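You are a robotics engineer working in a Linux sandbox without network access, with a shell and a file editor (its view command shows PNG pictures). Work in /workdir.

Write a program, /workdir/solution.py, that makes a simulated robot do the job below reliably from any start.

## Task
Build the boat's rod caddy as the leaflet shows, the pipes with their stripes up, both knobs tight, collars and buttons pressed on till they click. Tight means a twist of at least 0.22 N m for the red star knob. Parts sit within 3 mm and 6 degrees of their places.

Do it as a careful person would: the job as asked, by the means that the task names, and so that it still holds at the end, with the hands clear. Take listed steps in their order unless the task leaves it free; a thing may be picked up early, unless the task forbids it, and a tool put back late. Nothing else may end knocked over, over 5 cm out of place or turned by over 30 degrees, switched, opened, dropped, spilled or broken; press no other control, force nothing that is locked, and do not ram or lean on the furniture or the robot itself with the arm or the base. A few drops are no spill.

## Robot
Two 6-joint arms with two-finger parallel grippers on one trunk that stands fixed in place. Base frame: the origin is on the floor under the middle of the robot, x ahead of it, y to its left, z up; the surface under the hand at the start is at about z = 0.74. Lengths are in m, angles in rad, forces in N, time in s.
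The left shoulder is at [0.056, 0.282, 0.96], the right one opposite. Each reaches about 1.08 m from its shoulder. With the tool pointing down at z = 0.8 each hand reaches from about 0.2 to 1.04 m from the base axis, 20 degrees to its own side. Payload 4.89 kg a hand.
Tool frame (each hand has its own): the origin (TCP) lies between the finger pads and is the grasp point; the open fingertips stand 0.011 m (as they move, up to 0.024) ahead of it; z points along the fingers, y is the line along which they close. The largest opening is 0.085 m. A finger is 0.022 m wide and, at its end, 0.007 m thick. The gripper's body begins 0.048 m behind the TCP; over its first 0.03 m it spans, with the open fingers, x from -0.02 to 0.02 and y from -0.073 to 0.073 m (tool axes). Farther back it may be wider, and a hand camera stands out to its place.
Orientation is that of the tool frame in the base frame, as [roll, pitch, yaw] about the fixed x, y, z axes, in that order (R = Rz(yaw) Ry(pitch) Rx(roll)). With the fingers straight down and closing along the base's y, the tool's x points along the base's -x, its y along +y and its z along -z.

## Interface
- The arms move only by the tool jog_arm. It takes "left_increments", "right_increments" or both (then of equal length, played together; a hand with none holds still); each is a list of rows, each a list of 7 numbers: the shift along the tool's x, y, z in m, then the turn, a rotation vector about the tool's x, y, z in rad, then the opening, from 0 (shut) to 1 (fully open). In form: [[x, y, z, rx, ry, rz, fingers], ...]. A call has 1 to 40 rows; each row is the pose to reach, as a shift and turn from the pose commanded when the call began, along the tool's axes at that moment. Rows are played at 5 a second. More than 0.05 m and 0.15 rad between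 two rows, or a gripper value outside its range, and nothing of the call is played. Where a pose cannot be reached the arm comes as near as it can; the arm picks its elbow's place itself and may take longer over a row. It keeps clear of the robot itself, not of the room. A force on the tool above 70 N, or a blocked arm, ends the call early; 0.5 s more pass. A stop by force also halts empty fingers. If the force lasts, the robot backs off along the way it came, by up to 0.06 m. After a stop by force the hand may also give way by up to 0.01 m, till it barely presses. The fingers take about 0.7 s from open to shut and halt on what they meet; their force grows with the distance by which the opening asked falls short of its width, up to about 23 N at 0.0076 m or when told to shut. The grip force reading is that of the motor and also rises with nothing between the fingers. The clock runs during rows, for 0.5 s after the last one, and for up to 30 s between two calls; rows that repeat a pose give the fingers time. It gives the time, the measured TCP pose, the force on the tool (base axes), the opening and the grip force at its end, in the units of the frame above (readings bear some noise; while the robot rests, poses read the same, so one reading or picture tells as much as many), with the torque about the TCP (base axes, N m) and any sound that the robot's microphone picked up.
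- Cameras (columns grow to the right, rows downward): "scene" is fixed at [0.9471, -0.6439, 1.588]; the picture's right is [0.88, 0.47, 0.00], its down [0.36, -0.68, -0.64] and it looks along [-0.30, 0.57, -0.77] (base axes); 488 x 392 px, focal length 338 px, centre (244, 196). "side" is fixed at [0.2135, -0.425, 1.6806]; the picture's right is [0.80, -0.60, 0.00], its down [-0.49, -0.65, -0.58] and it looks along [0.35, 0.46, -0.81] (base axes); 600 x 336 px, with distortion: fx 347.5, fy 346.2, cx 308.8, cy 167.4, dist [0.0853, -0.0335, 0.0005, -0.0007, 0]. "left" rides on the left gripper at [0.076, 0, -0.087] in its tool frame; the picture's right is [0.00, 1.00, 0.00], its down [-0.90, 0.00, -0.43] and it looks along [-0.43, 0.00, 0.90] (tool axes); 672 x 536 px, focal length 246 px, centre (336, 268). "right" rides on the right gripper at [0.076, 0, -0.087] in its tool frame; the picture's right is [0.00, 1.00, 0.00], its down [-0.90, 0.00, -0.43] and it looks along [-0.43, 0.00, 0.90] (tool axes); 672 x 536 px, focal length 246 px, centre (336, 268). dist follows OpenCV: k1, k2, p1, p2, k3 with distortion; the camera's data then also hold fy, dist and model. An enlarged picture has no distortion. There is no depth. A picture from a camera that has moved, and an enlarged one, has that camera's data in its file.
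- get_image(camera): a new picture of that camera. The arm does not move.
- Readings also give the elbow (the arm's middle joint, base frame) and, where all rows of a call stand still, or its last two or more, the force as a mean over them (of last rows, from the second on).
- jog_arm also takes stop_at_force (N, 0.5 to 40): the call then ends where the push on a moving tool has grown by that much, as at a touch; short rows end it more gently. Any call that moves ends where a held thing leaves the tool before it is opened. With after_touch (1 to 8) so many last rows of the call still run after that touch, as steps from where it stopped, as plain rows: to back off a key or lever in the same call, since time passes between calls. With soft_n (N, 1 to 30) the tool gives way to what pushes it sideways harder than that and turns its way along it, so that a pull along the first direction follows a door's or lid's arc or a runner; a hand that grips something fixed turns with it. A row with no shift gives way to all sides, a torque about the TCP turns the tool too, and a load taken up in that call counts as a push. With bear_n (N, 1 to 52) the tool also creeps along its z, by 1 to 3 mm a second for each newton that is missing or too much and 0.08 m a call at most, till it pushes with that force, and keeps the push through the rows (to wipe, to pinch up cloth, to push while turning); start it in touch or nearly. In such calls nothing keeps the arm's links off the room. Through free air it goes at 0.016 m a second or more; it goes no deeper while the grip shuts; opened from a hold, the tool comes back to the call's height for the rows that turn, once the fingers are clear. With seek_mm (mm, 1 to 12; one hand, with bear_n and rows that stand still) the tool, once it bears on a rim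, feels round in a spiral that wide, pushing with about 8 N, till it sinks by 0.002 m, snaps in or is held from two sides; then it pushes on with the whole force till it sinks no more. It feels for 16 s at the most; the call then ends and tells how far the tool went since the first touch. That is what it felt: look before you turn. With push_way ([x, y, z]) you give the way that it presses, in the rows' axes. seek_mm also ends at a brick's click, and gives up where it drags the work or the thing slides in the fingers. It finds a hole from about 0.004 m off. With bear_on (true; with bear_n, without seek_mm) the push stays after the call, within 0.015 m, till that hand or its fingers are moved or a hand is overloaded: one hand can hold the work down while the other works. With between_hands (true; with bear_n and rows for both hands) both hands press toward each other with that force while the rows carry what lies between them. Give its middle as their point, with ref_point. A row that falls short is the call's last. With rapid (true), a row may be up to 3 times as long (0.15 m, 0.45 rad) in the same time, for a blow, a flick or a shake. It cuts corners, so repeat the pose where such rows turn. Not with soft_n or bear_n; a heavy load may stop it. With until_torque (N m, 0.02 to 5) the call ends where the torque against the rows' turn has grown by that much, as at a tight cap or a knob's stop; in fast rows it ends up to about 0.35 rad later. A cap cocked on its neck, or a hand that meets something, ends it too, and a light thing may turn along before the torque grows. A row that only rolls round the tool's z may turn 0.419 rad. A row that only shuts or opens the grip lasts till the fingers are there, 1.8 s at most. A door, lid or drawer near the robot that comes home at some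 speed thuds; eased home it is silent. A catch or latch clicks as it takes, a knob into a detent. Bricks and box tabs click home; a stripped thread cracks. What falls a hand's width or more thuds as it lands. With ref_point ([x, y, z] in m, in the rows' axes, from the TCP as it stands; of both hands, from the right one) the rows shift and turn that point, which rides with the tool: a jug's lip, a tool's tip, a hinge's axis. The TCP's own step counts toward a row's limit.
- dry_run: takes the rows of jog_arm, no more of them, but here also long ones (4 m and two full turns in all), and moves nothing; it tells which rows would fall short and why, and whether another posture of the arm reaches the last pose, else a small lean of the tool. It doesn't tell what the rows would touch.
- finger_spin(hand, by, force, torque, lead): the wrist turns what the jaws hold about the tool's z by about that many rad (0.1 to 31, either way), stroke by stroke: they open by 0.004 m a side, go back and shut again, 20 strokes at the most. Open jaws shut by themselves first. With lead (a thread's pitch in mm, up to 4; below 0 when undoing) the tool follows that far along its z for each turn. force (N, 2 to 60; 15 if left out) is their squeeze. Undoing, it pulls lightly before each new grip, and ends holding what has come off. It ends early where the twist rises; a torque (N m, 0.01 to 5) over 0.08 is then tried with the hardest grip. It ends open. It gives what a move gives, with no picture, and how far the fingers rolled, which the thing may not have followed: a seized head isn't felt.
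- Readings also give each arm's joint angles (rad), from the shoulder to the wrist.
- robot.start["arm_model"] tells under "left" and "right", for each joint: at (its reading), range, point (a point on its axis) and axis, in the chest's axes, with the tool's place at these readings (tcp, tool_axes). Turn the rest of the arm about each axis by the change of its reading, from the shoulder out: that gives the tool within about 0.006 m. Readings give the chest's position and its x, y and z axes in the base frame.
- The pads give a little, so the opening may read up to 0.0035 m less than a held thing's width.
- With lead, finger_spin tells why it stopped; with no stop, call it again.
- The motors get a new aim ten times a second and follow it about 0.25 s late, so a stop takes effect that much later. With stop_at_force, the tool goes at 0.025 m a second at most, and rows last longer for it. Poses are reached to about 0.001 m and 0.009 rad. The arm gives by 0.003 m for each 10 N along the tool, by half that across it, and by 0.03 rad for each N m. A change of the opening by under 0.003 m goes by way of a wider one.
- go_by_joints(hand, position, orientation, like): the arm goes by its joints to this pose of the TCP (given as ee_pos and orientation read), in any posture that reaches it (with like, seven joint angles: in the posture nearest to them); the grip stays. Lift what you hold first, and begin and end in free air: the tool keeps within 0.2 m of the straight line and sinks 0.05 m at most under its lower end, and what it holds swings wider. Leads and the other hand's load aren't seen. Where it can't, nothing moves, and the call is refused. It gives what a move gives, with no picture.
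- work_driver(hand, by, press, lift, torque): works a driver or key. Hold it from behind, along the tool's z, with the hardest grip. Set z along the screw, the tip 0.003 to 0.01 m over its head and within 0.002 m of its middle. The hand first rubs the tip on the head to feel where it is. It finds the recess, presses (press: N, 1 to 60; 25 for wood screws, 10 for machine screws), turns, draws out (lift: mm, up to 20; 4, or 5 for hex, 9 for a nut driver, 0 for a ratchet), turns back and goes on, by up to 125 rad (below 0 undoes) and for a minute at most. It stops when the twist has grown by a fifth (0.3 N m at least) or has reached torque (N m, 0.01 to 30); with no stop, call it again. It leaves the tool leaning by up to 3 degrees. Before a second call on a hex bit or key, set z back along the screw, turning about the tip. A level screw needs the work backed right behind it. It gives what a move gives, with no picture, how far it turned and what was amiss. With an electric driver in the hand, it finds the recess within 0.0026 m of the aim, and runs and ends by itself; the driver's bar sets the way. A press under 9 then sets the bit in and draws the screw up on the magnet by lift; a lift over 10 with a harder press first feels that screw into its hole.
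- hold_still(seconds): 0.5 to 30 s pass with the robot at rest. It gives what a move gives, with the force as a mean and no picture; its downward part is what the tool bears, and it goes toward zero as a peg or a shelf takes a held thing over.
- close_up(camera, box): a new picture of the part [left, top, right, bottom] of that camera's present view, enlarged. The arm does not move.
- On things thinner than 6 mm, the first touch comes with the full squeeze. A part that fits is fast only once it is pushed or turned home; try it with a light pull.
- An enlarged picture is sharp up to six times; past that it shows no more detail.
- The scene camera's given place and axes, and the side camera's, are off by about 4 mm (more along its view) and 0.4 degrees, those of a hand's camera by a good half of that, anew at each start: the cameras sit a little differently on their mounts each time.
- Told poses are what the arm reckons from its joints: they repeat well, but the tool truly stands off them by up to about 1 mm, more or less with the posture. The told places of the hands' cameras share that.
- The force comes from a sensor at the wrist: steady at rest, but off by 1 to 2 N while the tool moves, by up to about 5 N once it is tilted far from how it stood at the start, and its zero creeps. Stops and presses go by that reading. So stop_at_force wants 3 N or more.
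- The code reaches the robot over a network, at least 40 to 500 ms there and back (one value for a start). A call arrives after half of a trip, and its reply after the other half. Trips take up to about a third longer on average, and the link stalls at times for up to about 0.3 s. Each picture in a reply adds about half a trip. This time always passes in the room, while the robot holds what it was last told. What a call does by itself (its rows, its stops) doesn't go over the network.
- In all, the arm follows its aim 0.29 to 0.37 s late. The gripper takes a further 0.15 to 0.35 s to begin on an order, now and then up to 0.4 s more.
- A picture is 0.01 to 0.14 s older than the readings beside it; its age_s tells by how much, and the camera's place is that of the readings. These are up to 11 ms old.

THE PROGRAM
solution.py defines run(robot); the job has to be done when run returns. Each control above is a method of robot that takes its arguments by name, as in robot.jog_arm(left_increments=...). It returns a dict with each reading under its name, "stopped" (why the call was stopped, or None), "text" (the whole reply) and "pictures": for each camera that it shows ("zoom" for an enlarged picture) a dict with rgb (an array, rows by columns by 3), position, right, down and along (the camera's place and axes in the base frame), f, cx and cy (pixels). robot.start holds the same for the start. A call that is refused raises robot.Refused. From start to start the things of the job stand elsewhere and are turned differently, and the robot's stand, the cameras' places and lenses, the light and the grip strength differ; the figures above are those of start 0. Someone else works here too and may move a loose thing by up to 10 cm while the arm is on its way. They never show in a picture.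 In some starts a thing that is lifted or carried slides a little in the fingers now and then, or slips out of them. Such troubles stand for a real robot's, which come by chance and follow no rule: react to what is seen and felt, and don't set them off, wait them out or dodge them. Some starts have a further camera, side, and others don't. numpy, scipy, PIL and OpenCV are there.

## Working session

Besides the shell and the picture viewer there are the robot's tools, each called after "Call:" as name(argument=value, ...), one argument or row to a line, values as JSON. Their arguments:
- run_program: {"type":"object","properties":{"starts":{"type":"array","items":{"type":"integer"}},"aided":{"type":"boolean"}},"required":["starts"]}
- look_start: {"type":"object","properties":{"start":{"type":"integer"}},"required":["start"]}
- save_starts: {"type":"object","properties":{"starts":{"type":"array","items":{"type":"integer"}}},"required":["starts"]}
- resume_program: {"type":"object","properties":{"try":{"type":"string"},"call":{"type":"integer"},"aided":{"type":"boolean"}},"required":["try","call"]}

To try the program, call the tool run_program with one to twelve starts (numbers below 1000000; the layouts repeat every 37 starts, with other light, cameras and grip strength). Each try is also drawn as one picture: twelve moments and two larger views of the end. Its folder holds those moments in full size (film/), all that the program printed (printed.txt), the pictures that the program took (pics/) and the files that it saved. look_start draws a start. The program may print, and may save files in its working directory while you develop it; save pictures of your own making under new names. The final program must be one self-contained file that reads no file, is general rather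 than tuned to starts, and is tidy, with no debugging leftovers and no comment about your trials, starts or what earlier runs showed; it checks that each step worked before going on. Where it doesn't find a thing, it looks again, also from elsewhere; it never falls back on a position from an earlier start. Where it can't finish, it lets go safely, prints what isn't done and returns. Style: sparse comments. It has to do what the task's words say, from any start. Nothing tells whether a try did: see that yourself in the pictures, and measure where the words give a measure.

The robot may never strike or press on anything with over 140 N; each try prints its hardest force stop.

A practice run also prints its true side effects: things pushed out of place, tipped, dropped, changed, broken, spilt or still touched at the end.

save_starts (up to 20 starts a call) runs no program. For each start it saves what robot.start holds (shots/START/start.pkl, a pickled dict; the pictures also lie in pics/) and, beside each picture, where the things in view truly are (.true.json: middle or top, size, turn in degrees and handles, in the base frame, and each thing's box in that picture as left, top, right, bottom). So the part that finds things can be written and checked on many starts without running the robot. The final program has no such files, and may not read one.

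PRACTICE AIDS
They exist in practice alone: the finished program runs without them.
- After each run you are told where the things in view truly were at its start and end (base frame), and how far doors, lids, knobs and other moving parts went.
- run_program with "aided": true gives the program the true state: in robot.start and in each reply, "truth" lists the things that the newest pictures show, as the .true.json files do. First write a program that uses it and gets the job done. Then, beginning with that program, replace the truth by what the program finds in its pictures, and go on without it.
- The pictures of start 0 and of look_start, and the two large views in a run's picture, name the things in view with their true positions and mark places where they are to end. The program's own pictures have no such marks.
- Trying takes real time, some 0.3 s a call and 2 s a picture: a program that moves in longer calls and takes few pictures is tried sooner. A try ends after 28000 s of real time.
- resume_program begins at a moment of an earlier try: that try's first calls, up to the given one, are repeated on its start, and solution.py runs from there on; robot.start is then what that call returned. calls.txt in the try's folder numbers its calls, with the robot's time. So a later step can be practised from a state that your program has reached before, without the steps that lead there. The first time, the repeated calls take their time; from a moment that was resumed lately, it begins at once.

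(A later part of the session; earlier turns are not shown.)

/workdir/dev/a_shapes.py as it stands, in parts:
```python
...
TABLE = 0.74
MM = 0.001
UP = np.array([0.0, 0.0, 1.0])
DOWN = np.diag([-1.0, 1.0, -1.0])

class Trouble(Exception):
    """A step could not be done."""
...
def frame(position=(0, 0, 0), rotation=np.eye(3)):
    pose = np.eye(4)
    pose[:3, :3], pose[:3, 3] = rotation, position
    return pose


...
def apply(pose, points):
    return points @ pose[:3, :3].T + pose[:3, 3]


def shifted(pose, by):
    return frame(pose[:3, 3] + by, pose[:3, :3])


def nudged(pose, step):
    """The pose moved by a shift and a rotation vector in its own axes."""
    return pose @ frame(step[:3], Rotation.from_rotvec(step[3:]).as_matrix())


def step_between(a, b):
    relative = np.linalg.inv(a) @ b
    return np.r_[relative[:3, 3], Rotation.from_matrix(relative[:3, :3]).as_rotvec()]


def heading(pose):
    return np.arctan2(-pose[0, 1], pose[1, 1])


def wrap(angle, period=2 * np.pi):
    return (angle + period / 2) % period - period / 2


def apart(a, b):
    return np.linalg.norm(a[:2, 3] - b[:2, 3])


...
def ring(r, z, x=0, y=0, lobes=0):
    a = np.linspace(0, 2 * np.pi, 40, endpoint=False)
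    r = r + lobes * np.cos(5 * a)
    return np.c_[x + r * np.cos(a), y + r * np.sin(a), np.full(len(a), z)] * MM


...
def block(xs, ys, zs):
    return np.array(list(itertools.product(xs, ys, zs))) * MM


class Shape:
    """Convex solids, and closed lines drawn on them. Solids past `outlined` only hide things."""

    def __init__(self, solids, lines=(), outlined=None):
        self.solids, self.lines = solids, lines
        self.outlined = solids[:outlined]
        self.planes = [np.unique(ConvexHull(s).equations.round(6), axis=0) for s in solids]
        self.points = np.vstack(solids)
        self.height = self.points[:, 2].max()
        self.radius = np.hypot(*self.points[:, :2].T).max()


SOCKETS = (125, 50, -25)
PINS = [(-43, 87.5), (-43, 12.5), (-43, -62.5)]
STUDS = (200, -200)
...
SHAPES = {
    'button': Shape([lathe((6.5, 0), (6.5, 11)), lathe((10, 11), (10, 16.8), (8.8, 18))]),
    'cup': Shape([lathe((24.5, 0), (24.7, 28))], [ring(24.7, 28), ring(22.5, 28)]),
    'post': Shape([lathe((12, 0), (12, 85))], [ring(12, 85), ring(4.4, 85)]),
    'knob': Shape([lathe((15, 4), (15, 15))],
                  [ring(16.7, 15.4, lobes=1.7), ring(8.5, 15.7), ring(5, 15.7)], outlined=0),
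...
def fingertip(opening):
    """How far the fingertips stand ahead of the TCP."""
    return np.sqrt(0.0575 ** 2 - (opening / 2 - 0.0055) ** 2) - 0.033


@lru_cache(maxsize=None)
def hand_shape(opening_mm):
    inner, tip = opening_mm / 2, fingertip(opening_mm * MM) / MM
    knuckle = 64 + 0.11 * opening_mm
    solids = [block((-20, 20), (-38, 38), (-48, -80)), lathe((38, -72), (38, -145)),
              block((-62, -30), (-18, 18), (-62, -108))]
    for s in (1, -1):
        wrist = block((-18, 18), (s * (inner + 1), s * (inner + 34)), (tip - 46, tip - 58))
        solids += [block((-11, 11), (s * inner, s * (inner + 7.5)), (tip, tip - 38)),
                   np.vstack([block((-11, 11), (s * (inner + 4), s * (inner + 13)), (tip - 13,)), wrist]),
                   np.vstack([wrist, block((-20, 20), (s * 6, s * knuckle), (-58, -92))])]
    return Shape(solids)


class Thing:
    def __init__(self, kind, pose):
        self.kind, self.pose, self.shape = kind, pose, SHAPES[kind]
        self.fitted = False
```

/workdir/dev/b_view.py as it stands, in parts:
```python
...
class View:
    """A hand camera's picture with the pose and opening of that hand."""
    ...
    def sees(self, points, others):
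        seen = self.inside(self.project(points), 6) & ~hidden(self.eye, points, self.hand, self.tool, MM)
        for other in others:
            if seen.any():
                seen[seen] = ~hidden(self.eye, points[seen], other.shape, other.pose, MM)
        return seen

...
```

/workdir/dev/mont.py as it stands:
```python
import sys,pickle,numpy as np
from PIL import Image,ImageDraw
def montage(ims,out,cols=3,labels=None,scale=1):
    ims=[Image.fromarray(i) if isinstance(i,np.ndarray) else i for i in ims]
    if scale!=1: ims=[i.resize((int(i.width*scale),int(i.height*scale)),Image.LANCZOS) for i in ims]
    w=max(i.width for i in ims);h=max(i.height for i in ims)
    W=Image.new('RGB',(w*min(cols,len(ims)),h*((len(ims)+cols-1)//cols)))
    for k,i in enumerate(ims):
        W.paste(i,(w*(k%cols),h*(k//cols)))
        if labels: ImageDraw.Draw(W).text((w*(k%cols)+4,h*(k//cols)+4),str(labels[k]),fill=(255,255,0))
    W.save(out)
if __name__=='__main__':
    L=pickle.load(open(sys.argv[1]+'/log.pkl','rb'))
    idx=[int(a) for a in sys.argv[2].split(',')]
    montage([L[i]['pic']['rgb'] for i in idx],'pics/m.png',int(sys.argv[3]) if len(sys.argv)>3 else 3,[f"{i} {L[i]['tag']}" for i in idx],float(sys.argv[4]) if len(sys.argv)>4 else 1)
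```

View /workdir/pics/m.png

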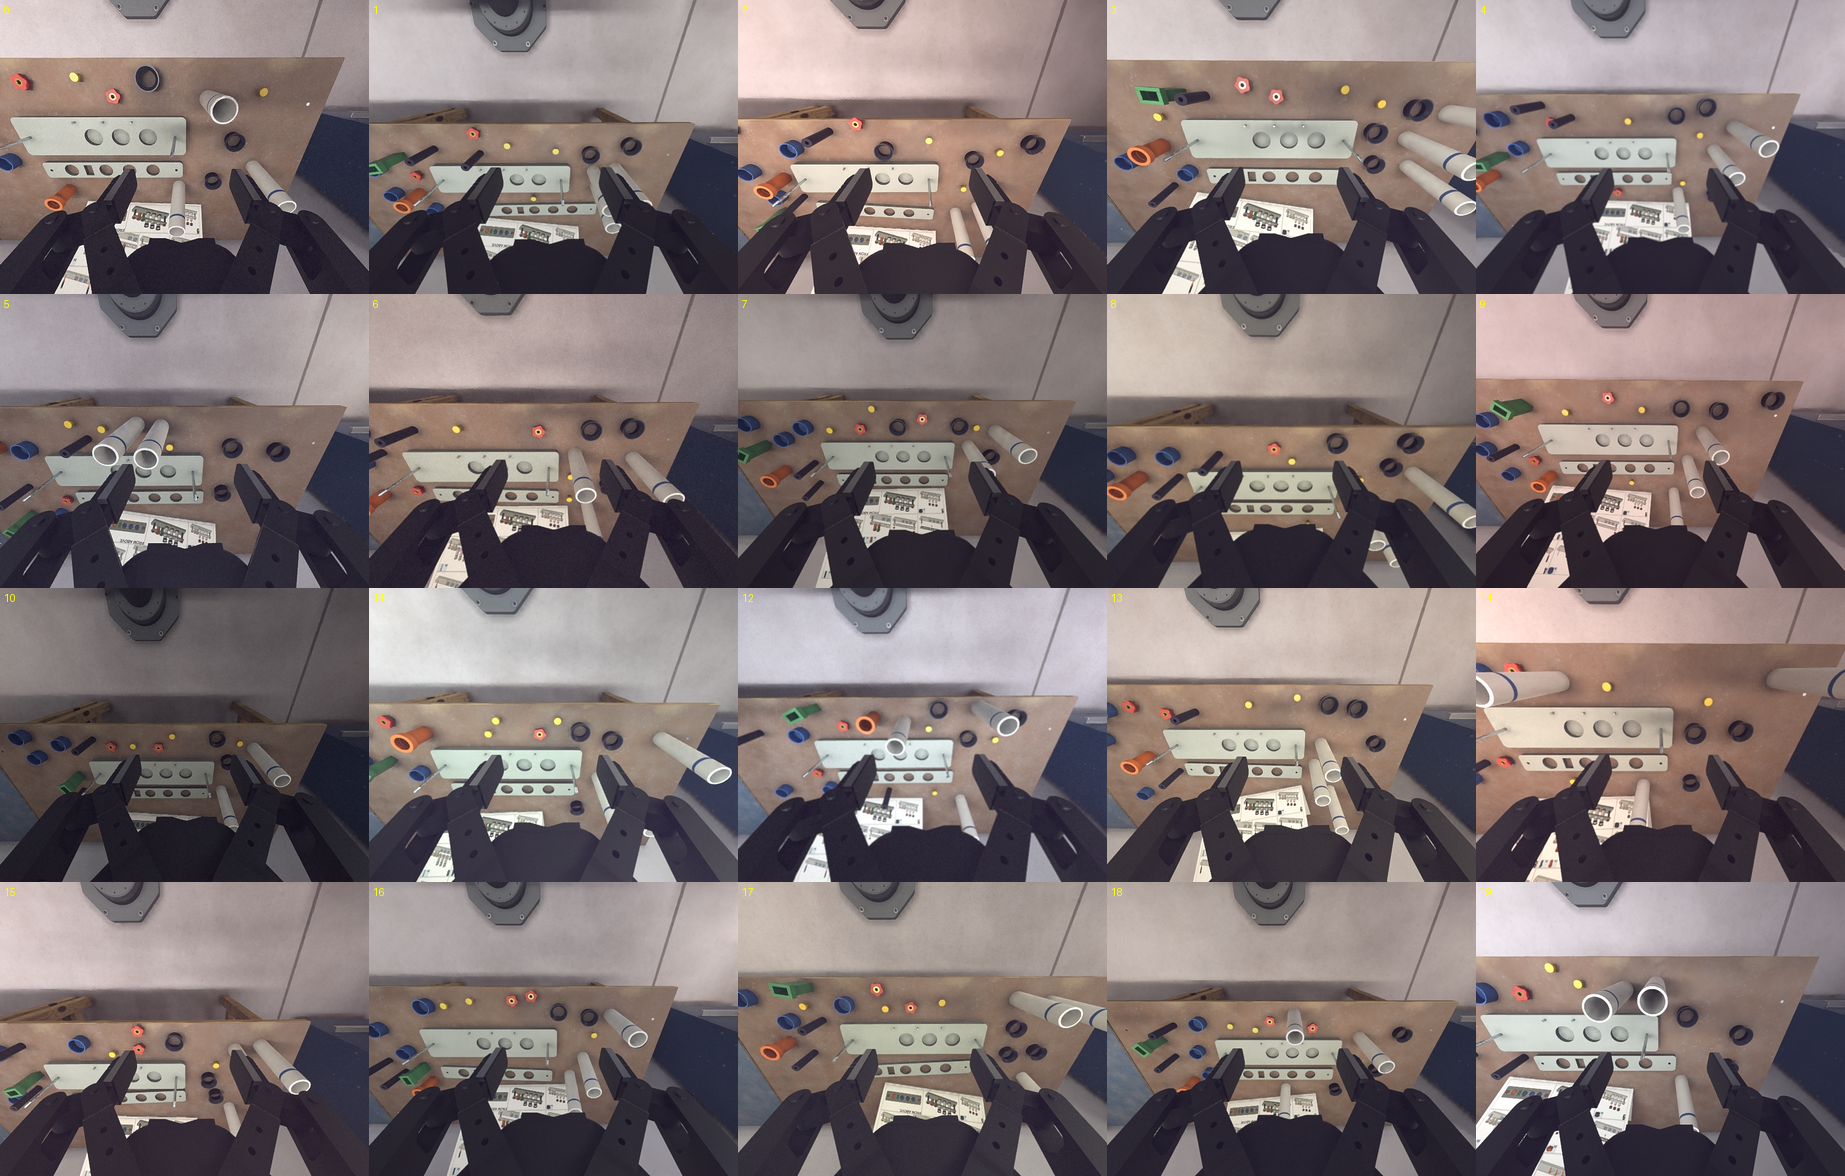

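```bash
cd /workdir; python3 - <<'E'
s=open('dev/a_shapes.py').read()
a=s.index("@lru_cache(maxsize=None)\ndef hand_shape")
s=s[:a]+'''@lru_cache(maxsize=None)
def hand_shape(opening_mm):
    """What of a hand its camera sees."""
    inner, tip = opening_mm / 2, fingertip(opening_mm * MM) / MM
    solids = [block((-20, 20), (-38, 38), (-52, -80))]
    for s in (1, -1):
        joint = block((-18, 18), (s * (inner + 1), s * (inner + 34)), (tip - 46, tip - 58))
        solids += [block((-11, 11), (s * inner, s * (inner + 7.5)), (tip, tip - 38)),
                   block((-11, 11), (s * (inner + 4), s * (inner + 13.5)), (tip - 6, tip - 46)),
                   np.vstack([block((-14, 14), (s * (inner + 4), s * (inner + 16)), (tip - 30,)), joint]),
                   np.vstack([joint, block((-20, 20), (s * 6, s * (64 + 0.11 * opening_mm)), (-58, -92))])]
    return Shape(solids)


def hand_balls(opening):
    """Balls (x, y, z, radius) that fill a hand."""
    inner, tip = opening / MM / 2, fingertip(opening) / MM
    balls = [(0, 0, -68, 24), (0, 0, -125, 44), (0, 0, -165, 46), (0, 0, -205, 50),
             (-42, 0, -102, 28), (80, 0, -99, 28), (55, 0, -112, 20)]
    for s in (1, -1):
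        balls += [(x, s * (inner + 3.7), tip - 3, 3.8) for x in (-8, 0, 8)]
        balls += [(x, s * (inner + 7), tip - z, 7) for x in (-6, 6) for z in (12, 22, 32)]
        balls += [(0, s * (inner + 16), tip - 52, 21), (0, s * 22, -68, 24), (0, s * (46 + inner / 5), -70, 24)]
    return np.array(balls) * MM


class Thing:
    def __init__(self, kind, pose):
        self.kind, self.pose, self.shape = kind, pose, SHAPES[kind]
        self.fitted = False

    def points(self):
        return apply(self.pose, self.shape.points)
'''
open('dev/a_shapes.py','w').write(s)
E
cat > dev/d_arm.py <<'E'


# ---------------------------------------------------------------- arms
# A stance is a tool pose as (x, y, z, yaw, lean): the fingers close along a level line and lean about it.

def poses_of(stances):
    stances = np.atleast_2d(stances)
    poses = np.tile(np.eye(4), (len(stances), 1, 1))
    turns = Rotation.from_euler('yz', np.c_[-stances[:, 4], stances[:, 3]]).as_matrix()
    poses[:, :3, :3], poses[:, :3, 3] = turns @ DOWN, stances[:, :3]
    return poses


def stance_of(pose):
    yaw = heading(pose)
    return np.r_[pose[:3, 3], yaw, np.arctan2(pose[:2, 2] @ [np.cos(yaw), np.sin(yaw)], -pose[2, 2])]


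def raised(stance, by):
    return stance + np.array([0, 0, by, 0, 0])


def posture(hub, poses):
    """For each tool pose: the reach to spare, the last joint's angle, and balls along wrist and forearm."""
    along = poses[:, :3, 2]
    wrist = poses[:, :3, 3] - 0.242 * along
    x, y, _ = (wrist - hub).T
    inward = 0.134 * np.sign(hub[1])
    swing = np.arctan2(y, x) + np.arcsin(np.clip(inward / np.hypot(x, y), -1, 1))
    out = np.c_[np.cos(swing), np.sin(swing), 0 * swing]
    across = np.cross(UP, out)
    link = np.cross(across, along)
    sine = np.linalg.norm(link, axis=1)
    link /= np.maximum(sine, 1e-6)[:, None]
    knee = wrist + 0.1 * link
    end = knee + inward * across
    span = np.linalg.norm(end - hub, axis=1)
    rise = np.arcsin((end - hub)[:, 2] / span) + np.arccos(np.clip((span ** 2 + 0.027) / (0.85 * span), -1, 1))
    elbow = hub + 0.425 * (np.cos(rise)[:, None] * out + np.sin(rise)[:, None] * UP)
    x_axis = poses[:, :3, 0]
    roll = np.arctan2((np.cross(link, x_axis) * along).sum(1), (link * x_axis).sum(1))
    spare = np.where((abs(roll) < ROLL_LIMIT) & (sine > 0.4) & (span > 0.25), 0.815 - span, -1)
    centres = [wrist, wrist - 0.035 * along, wrist + 0.05 * link, knee, knee + 0.035 * link, (knee + end) / 2]
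    centres += [end + share * (elbow - end) for share in (0, 0.15, 0.3, 0.5, 0.75)]
    return spare, roll, np.concatenate([np.stack(centres, 1), np.full((len(poses), len(centres), 1), 0.06)], 2)


ROLL_LIMIT = 2.97
ROOMY = 0.04


def clearance(balls, things):
    """The least distance, up to ROOMY, of each row of balls to the table and to what is in or under the things."""
    flat = balls.reshape(-1, 4)
    gaps = np.minimum(flat[:, 2] - TABLE - flat[:, 3], ROOMY)
    for thing in things:
        points = thing.points()
        reach = flat[:, 3:] + ROOMY
        near = np.flatnonzero(np.all(flat[:, :3] - reach < points.max(0), 1)
                              & np.all(flat[:, :2] + reach > points.min(0)[:2], 1))
        local = apply(np.linalg.inv(thing.pose), flat[near, :3])
        for planes in thing.shape.planes if len(near) else ():
            planes = planes[planes[:, :3] @ thing.pose[2, :3] > -0.5]
            gaps[near] = np.minimum(gaps[near], (local @ planes[:, :3].T + planes[:, 3]).max(1) - flat[near, 3])
    return gaps.reshape(balls.shape[:2]).min(1)


def legs(waypoints, stride, eased=True):
    """Stances along the waypoints, no more than a stride and a row's turn apart."""
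    stances = [waypoints[0]]
    for a, b in zip(waypoints, waypoints[1:]):
        rows = max(np.linalg.norm((b - a)[:3]) / stride, np.linalg.norm((b - a)[3:]) / 0.14)
        if rows > 1e-3:
            steps = np.ones(int(rows) + 1)
            if eased and rows > 0.5:
                steps = np.r_[0.5, steps[:int(np.ceil(rows)) - 1], 0.5]
            stances += [a + (b - a) * share for share in np.cumsum(steps) / steps.sum()]
    return np.array(stances)


class Arm:
    def __init__(self, robot, name):
        self.robot, self.name, self.reading = robot, name, robot.start
        self.side = 1 if name == 'left' else -1
        self.hub = np.array([0.06, 0.42 * self.side, 0.96])
        self.aim, self.asked, self.mount = self.pose, WIDEST, np.zeros(6)
        self.held = self.in_hand = None

    def read(self, what):
        return np.array(self.reading[f'{self.name}_{what}'])

    @property
    def pose(self):
        return frame(self.read('ee_pos'), Rotation.from_euler('xyz', self.read('orientation')).as_matrix())

    @property
    def opening(self):
        return float(self.read('grip_width'))

    def heard(self, sound):
        return any(line.startswith('heard') and sound in line for line in self.reading['text'].split('\n'))

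    def look(self, box):
        picture = self.robot.close_up(camera=self.name, box=list(box))['pictures']['zoom']
        return View(picture, self.pose, self.opening, self.mount)

    def play(self, poses, **options):
        """Runs through the poses, five a second. Returns whether the tool got to the last."""
        for first in range(0, len(poses), 40):
            rows, turn = [], np.zeros(3)
            for pose in poses[first:first + 40]:
                step = step_between(self.aim, pose)
                if np.linalg.norm(step[3:] - turn) > np.pi:
                    step[3:] *= 1 - 2 * np.pi / np.linalg.norm(step[3:])
                turn = step[3:]
                rows.append([*step.tolist(), float(self.asked / WIDEST)])
            self.reading = self.robot.jog_arm(**{f'{self.name}_increments': rows}, **options)
            arrived = not self.reading['stopped'] and np.linalg.norm((self.pose - pose)[:3, 3]) < 0.012
            self.aim = pose if arrived else self.pose
            if self.held:
                self.held.pose = self.pose @ self.in_hand
                if self.opening < self.width - 0.005:
                    lost, self.held = self.held, None
                    raise Trouble(f'the {lost.kind} left the fingers')
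            if not arrived:
                return False
        return True

    def line(self, goal, stride=0.03):
        """Poses from the present aim straight to the goal."""
        move, turn = (goal - self.aim)[:3, 3], step_between(self.aim, goal)[3:]
        rows = int(max(np.linalg.norm(move) / stride, np.linalg.norm(turn) / 0.14)) + 1
        return [shifted(nudged(self.aim, np.r_[0, 0, 0, turn * share]), move * share)
                for share in np.arange(1, rows + 1) / rows]

    def settle(self, goal, within=0.4 * MM, tries=3):
        """Brings the measured pose to the goal, in free air."""
        for _ in range(tries):
            self.aim = self.pose
            self.play(self.line(goal) + [goal])
            error = step_between(self.pose, goal)
            if np.linalg.norm(error[:3]) < within and np.linalg.norm(error[3:]) < 10 * within:
                break

    def fingers(self, opening):
        self.asked = min(opening, WIDEST)
        self.play([self.aim] * 2)

    def room(self, poses, things, opening, load=np.zeros((0, 4))):
        """The reach to spare and the clearance at each pose."""
        spare, _, links = posture(self.hub, poses)
        balls = np.vstack([hand_balls(opening), load])
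        placed = np.tile(balls, (len(poses), 1, 1))
        placed[..., :3] = np.einsum('pij,nj->pni', poses[:, :3, :3], balls[:, :3]) + poses[:, None, :3, 3]
        gaps = np.full(len(poses), -1.0)
        if (spare > 0).any():
            gaps[spare > 0] = clearance(np.concatenate([placed, links], 1)[spare > 0], things)
        return spare, gaps

    def ceiling(self, stance):
        """How far the tool can rise from the stance."""
        rises = np.arange(0, 0.5, 0.005)
        spare = posture(self.hub, poses_of([raised(stance, rise) for rise in rises]))[0]
        return rises[max(np.argmax(np.r_[spare, -1] < 0) - 1, 0)]

    def route(self, goal, things, floor):
        """Waypoints to the goal: straight up, across with room to spare, straight down."""
        start, goal = stance_of(self.pose), np.array(goal, float)
        rolls = posture(self.hub, poses_of([start, goal]))[1]
        turn = rolls[0] - rolls[1]
        goal[3] = start[3] + turn + wrap(goal[3] - start[3] - turn)
        load = np.zeros((0, 4))
        if self.held:
            load = self.held.shape.balls.copy()
            load[:, :3] = apply(self.in_hand, load[:, :3])
        ends = [(end, self.ceiling(end)) for end in (start, goal)]
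        levels = np.arange(max(min(start[2], goal[2]), floor), 1.26, 0.015)
        dice = np.random.default_rng(0)

        def over(level):
            return [raised(end, np.clip(level - end[2], 0, most)) for end, most in ends]

        def detour(size):
            level = dice.choice(levels)
            a, b = over(level)
            middle = [a + (b - a) * share for share in np.sort(dice.uniform(-0.2, 1.2, 2).clip(0, 1))]
            for point in middle:
                point[:2] += size * (dice.normal(0, 0.1, 2) + dice.uniform(0, 0.3) * (self.hub - point[:3])[:2])
                point[2] = level
            return [a, *middle, b]

        for margin in (0.025, 0.014, 0.006):
            for way in itertools.chain(map(over, levels), map(detour, np.linspace(0.2, 1, 150))):
                poses = poses_of(legs(way, 0.012, eased=False))
                if posture(self.hub, poses)[0].min() > 0:
                    if self.room(poses, things, max(self.asked, self.opening), load)[1].min() > margin:
                        return [start, *way, goal]
        raise Trouble(f'the {self.name} arm finds no free way')

    def travel(self, goal, things, floor=0.0):
        way = self.route(goal, [thing for thing in things if thing is not self.held], floor)
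        self.aim = self.pose
        poses = list(poses_of(legs(way, 0.026 if self.held else 0.045)))
        if not self.play(poses + poses[-1:]):
            raise Trouble(f'the {self.name} arm was stopped on its way')
E
python3 - <<'E'
s=open('/workdir/dev/a_shapes.py').read()
s=s.replace("MM = 0.001\n","MM = 0.001\nWIDEST = 0.085\n")
s=s.replace("        self.radius = np.hypot(*self.points[:, :2].T).max()\n","""        self.radius = np.hypot(*self.points[:, :2].T).max()
        half_x, half_y = self.points[:, :2].max(0)
        self.balls = np.array([(x, y, z, 0.006) for z in np.linspace(0.006, self.height - 0.006, 5)
                               for x, y in outline(half_x - 0.004, half_y - 0.004)])
""")
s=s.replace("class Shape:","""def outline(half_x, half_y):
    if abs(half_x - half_y) < 3 * MM:
        return ring(half_x / MM, 0)[::4, :2]
    return [(x, y) for x in (-half_x, 0, half_x) for y in np.linspace(-half_y, half_y, int(half_y / 0.01) + 2)]


class Shape:""")
open('/workdir/dev/a_shapes.py','w').write(s)
E
cat > dev/e9.py <<'E'

import pickle
def run(robot):
    arms=[Arm(robot,'left'),Arm(robot,'right')]; log=[]
    y=[t for t in robot.start['truth'] if 'yoke' in t['name']][0]['centre']; base=np.array([y[0]-0.117,y[1]])
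    BOX=(112,0,560,357)
    def pic(a,tag):
        p=robot.close_up(camera=a.name,box=list(BOX))['pictures']['zoom']
        log.append(dict(tag=tag,cam=a.name,pic=p,st={k:v for k,v in a.reading.items() if k not in('pictures','text','truth')}))
    park=lambda a:a.travel([0.45,0.58*a.side,1.15,0,0],[],1.1)
    park(arms[1])
    for a,ys in zip(arms,((0.62,0.38,0.14),(-0.38,-0.16,0.04))):
        for yy in ys:
            a.travel([0.71,yy,1.17,0,0.2],[],1.1); pic(a,'survey')
        p=base+[0,0.1*a.side]; d=p-a.hub[:2]; p=a.hub[:2]+d*min(1,0.8/np.linalg.norm(d))
        for yaw in(-0.5,0.7,1.9):
            a.travel([*p,1.02,-a.side*yaw,0],[],1.02); pic(a,'calib')
        if a.side>0: park(a)
    pickle.dump(log,open('log.pkl','wb')); pickle.dump(robot.start['truth'],open('truth.pkl','wb'))
E
cat dev/a_shapes.py dev/b_view.py dev/d_arm.py dev/e9.py > solution.py
cat > dev/t.py <<'E'
exec(open('dev/dv.py').read())
s=pickle.load(open('shots/0/start.pkl','rb'))
class R: start=s
for n in('left','right'):
    a=Arm(R,n); sp,ro,b=posture(a.hub,a.pose[None]); print(sp,ro,s[n+'_joint angles'],s[n+'_elbow']); print(b[0,[0,3,6,10]], b[0,6,:3]+(b[0,10,:3]-b[0,6,:3])/.75)
    print(np.array(a.route([0.7,0.2*a.side,1.0,2.5,0.2],[],1.1)))
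    print(posture(a.hub,poses_of([[.7,.42*a.side,1,0,0],[.7,.42*a.side,1,1,0]]))[1])
E
python3 dev/t.py
```

```text
[0.22] [-0.03] [0.031, 0.3, 0.0, 1.529, 1.829, 1.571, 0.031] [0.1851, 0.4091, 1.366]
[[0.66 0.27 1.27 0.06]
 [0.56 0.27 1.27 0.06]
 [0.56 0.4  1.27 0.06]
 [0.28 0.41 1.34 0.06]] [0.19 0.42 1.37]
[[ 0.66  0.27  1.02 -0.   -0.  ]
 [ 0.66  0.27  1.1  -0.   -0.  ]
 [ 0.7   0.2   1.1   2.5   0.2 ]
 [ 0.7   0.2   1.    2.5   0.2 ]]
[ 0.21 -0.79]
[0.22] [-0.08] [-0.077, 0.171, 0.0, 1.517, 1.688, 1.571, -0.075] [0.1329, -0.419, 1.3788]
[[ 0.63 -0.33  1.33  0.06]
 [ 0.53 -0.32  1.33  0.06]
 [ 0.52 -0.46  1.33  0.06]
 [ 0.23 -0.43  1.37  0.06]] [ 0.13 -0.43  1.38]
[[ 0.63 -0.33  1.09 -0.   -0.  ]
 [ 0.63 -0.33  1.1  -0.   -0.  ]
 [ 0.7  -0.2   1.1   2.5   0.2 ]
 [ 0.7  -0.2   1.    2.5   0.2 ]]
[-0.21 -1.21]
```

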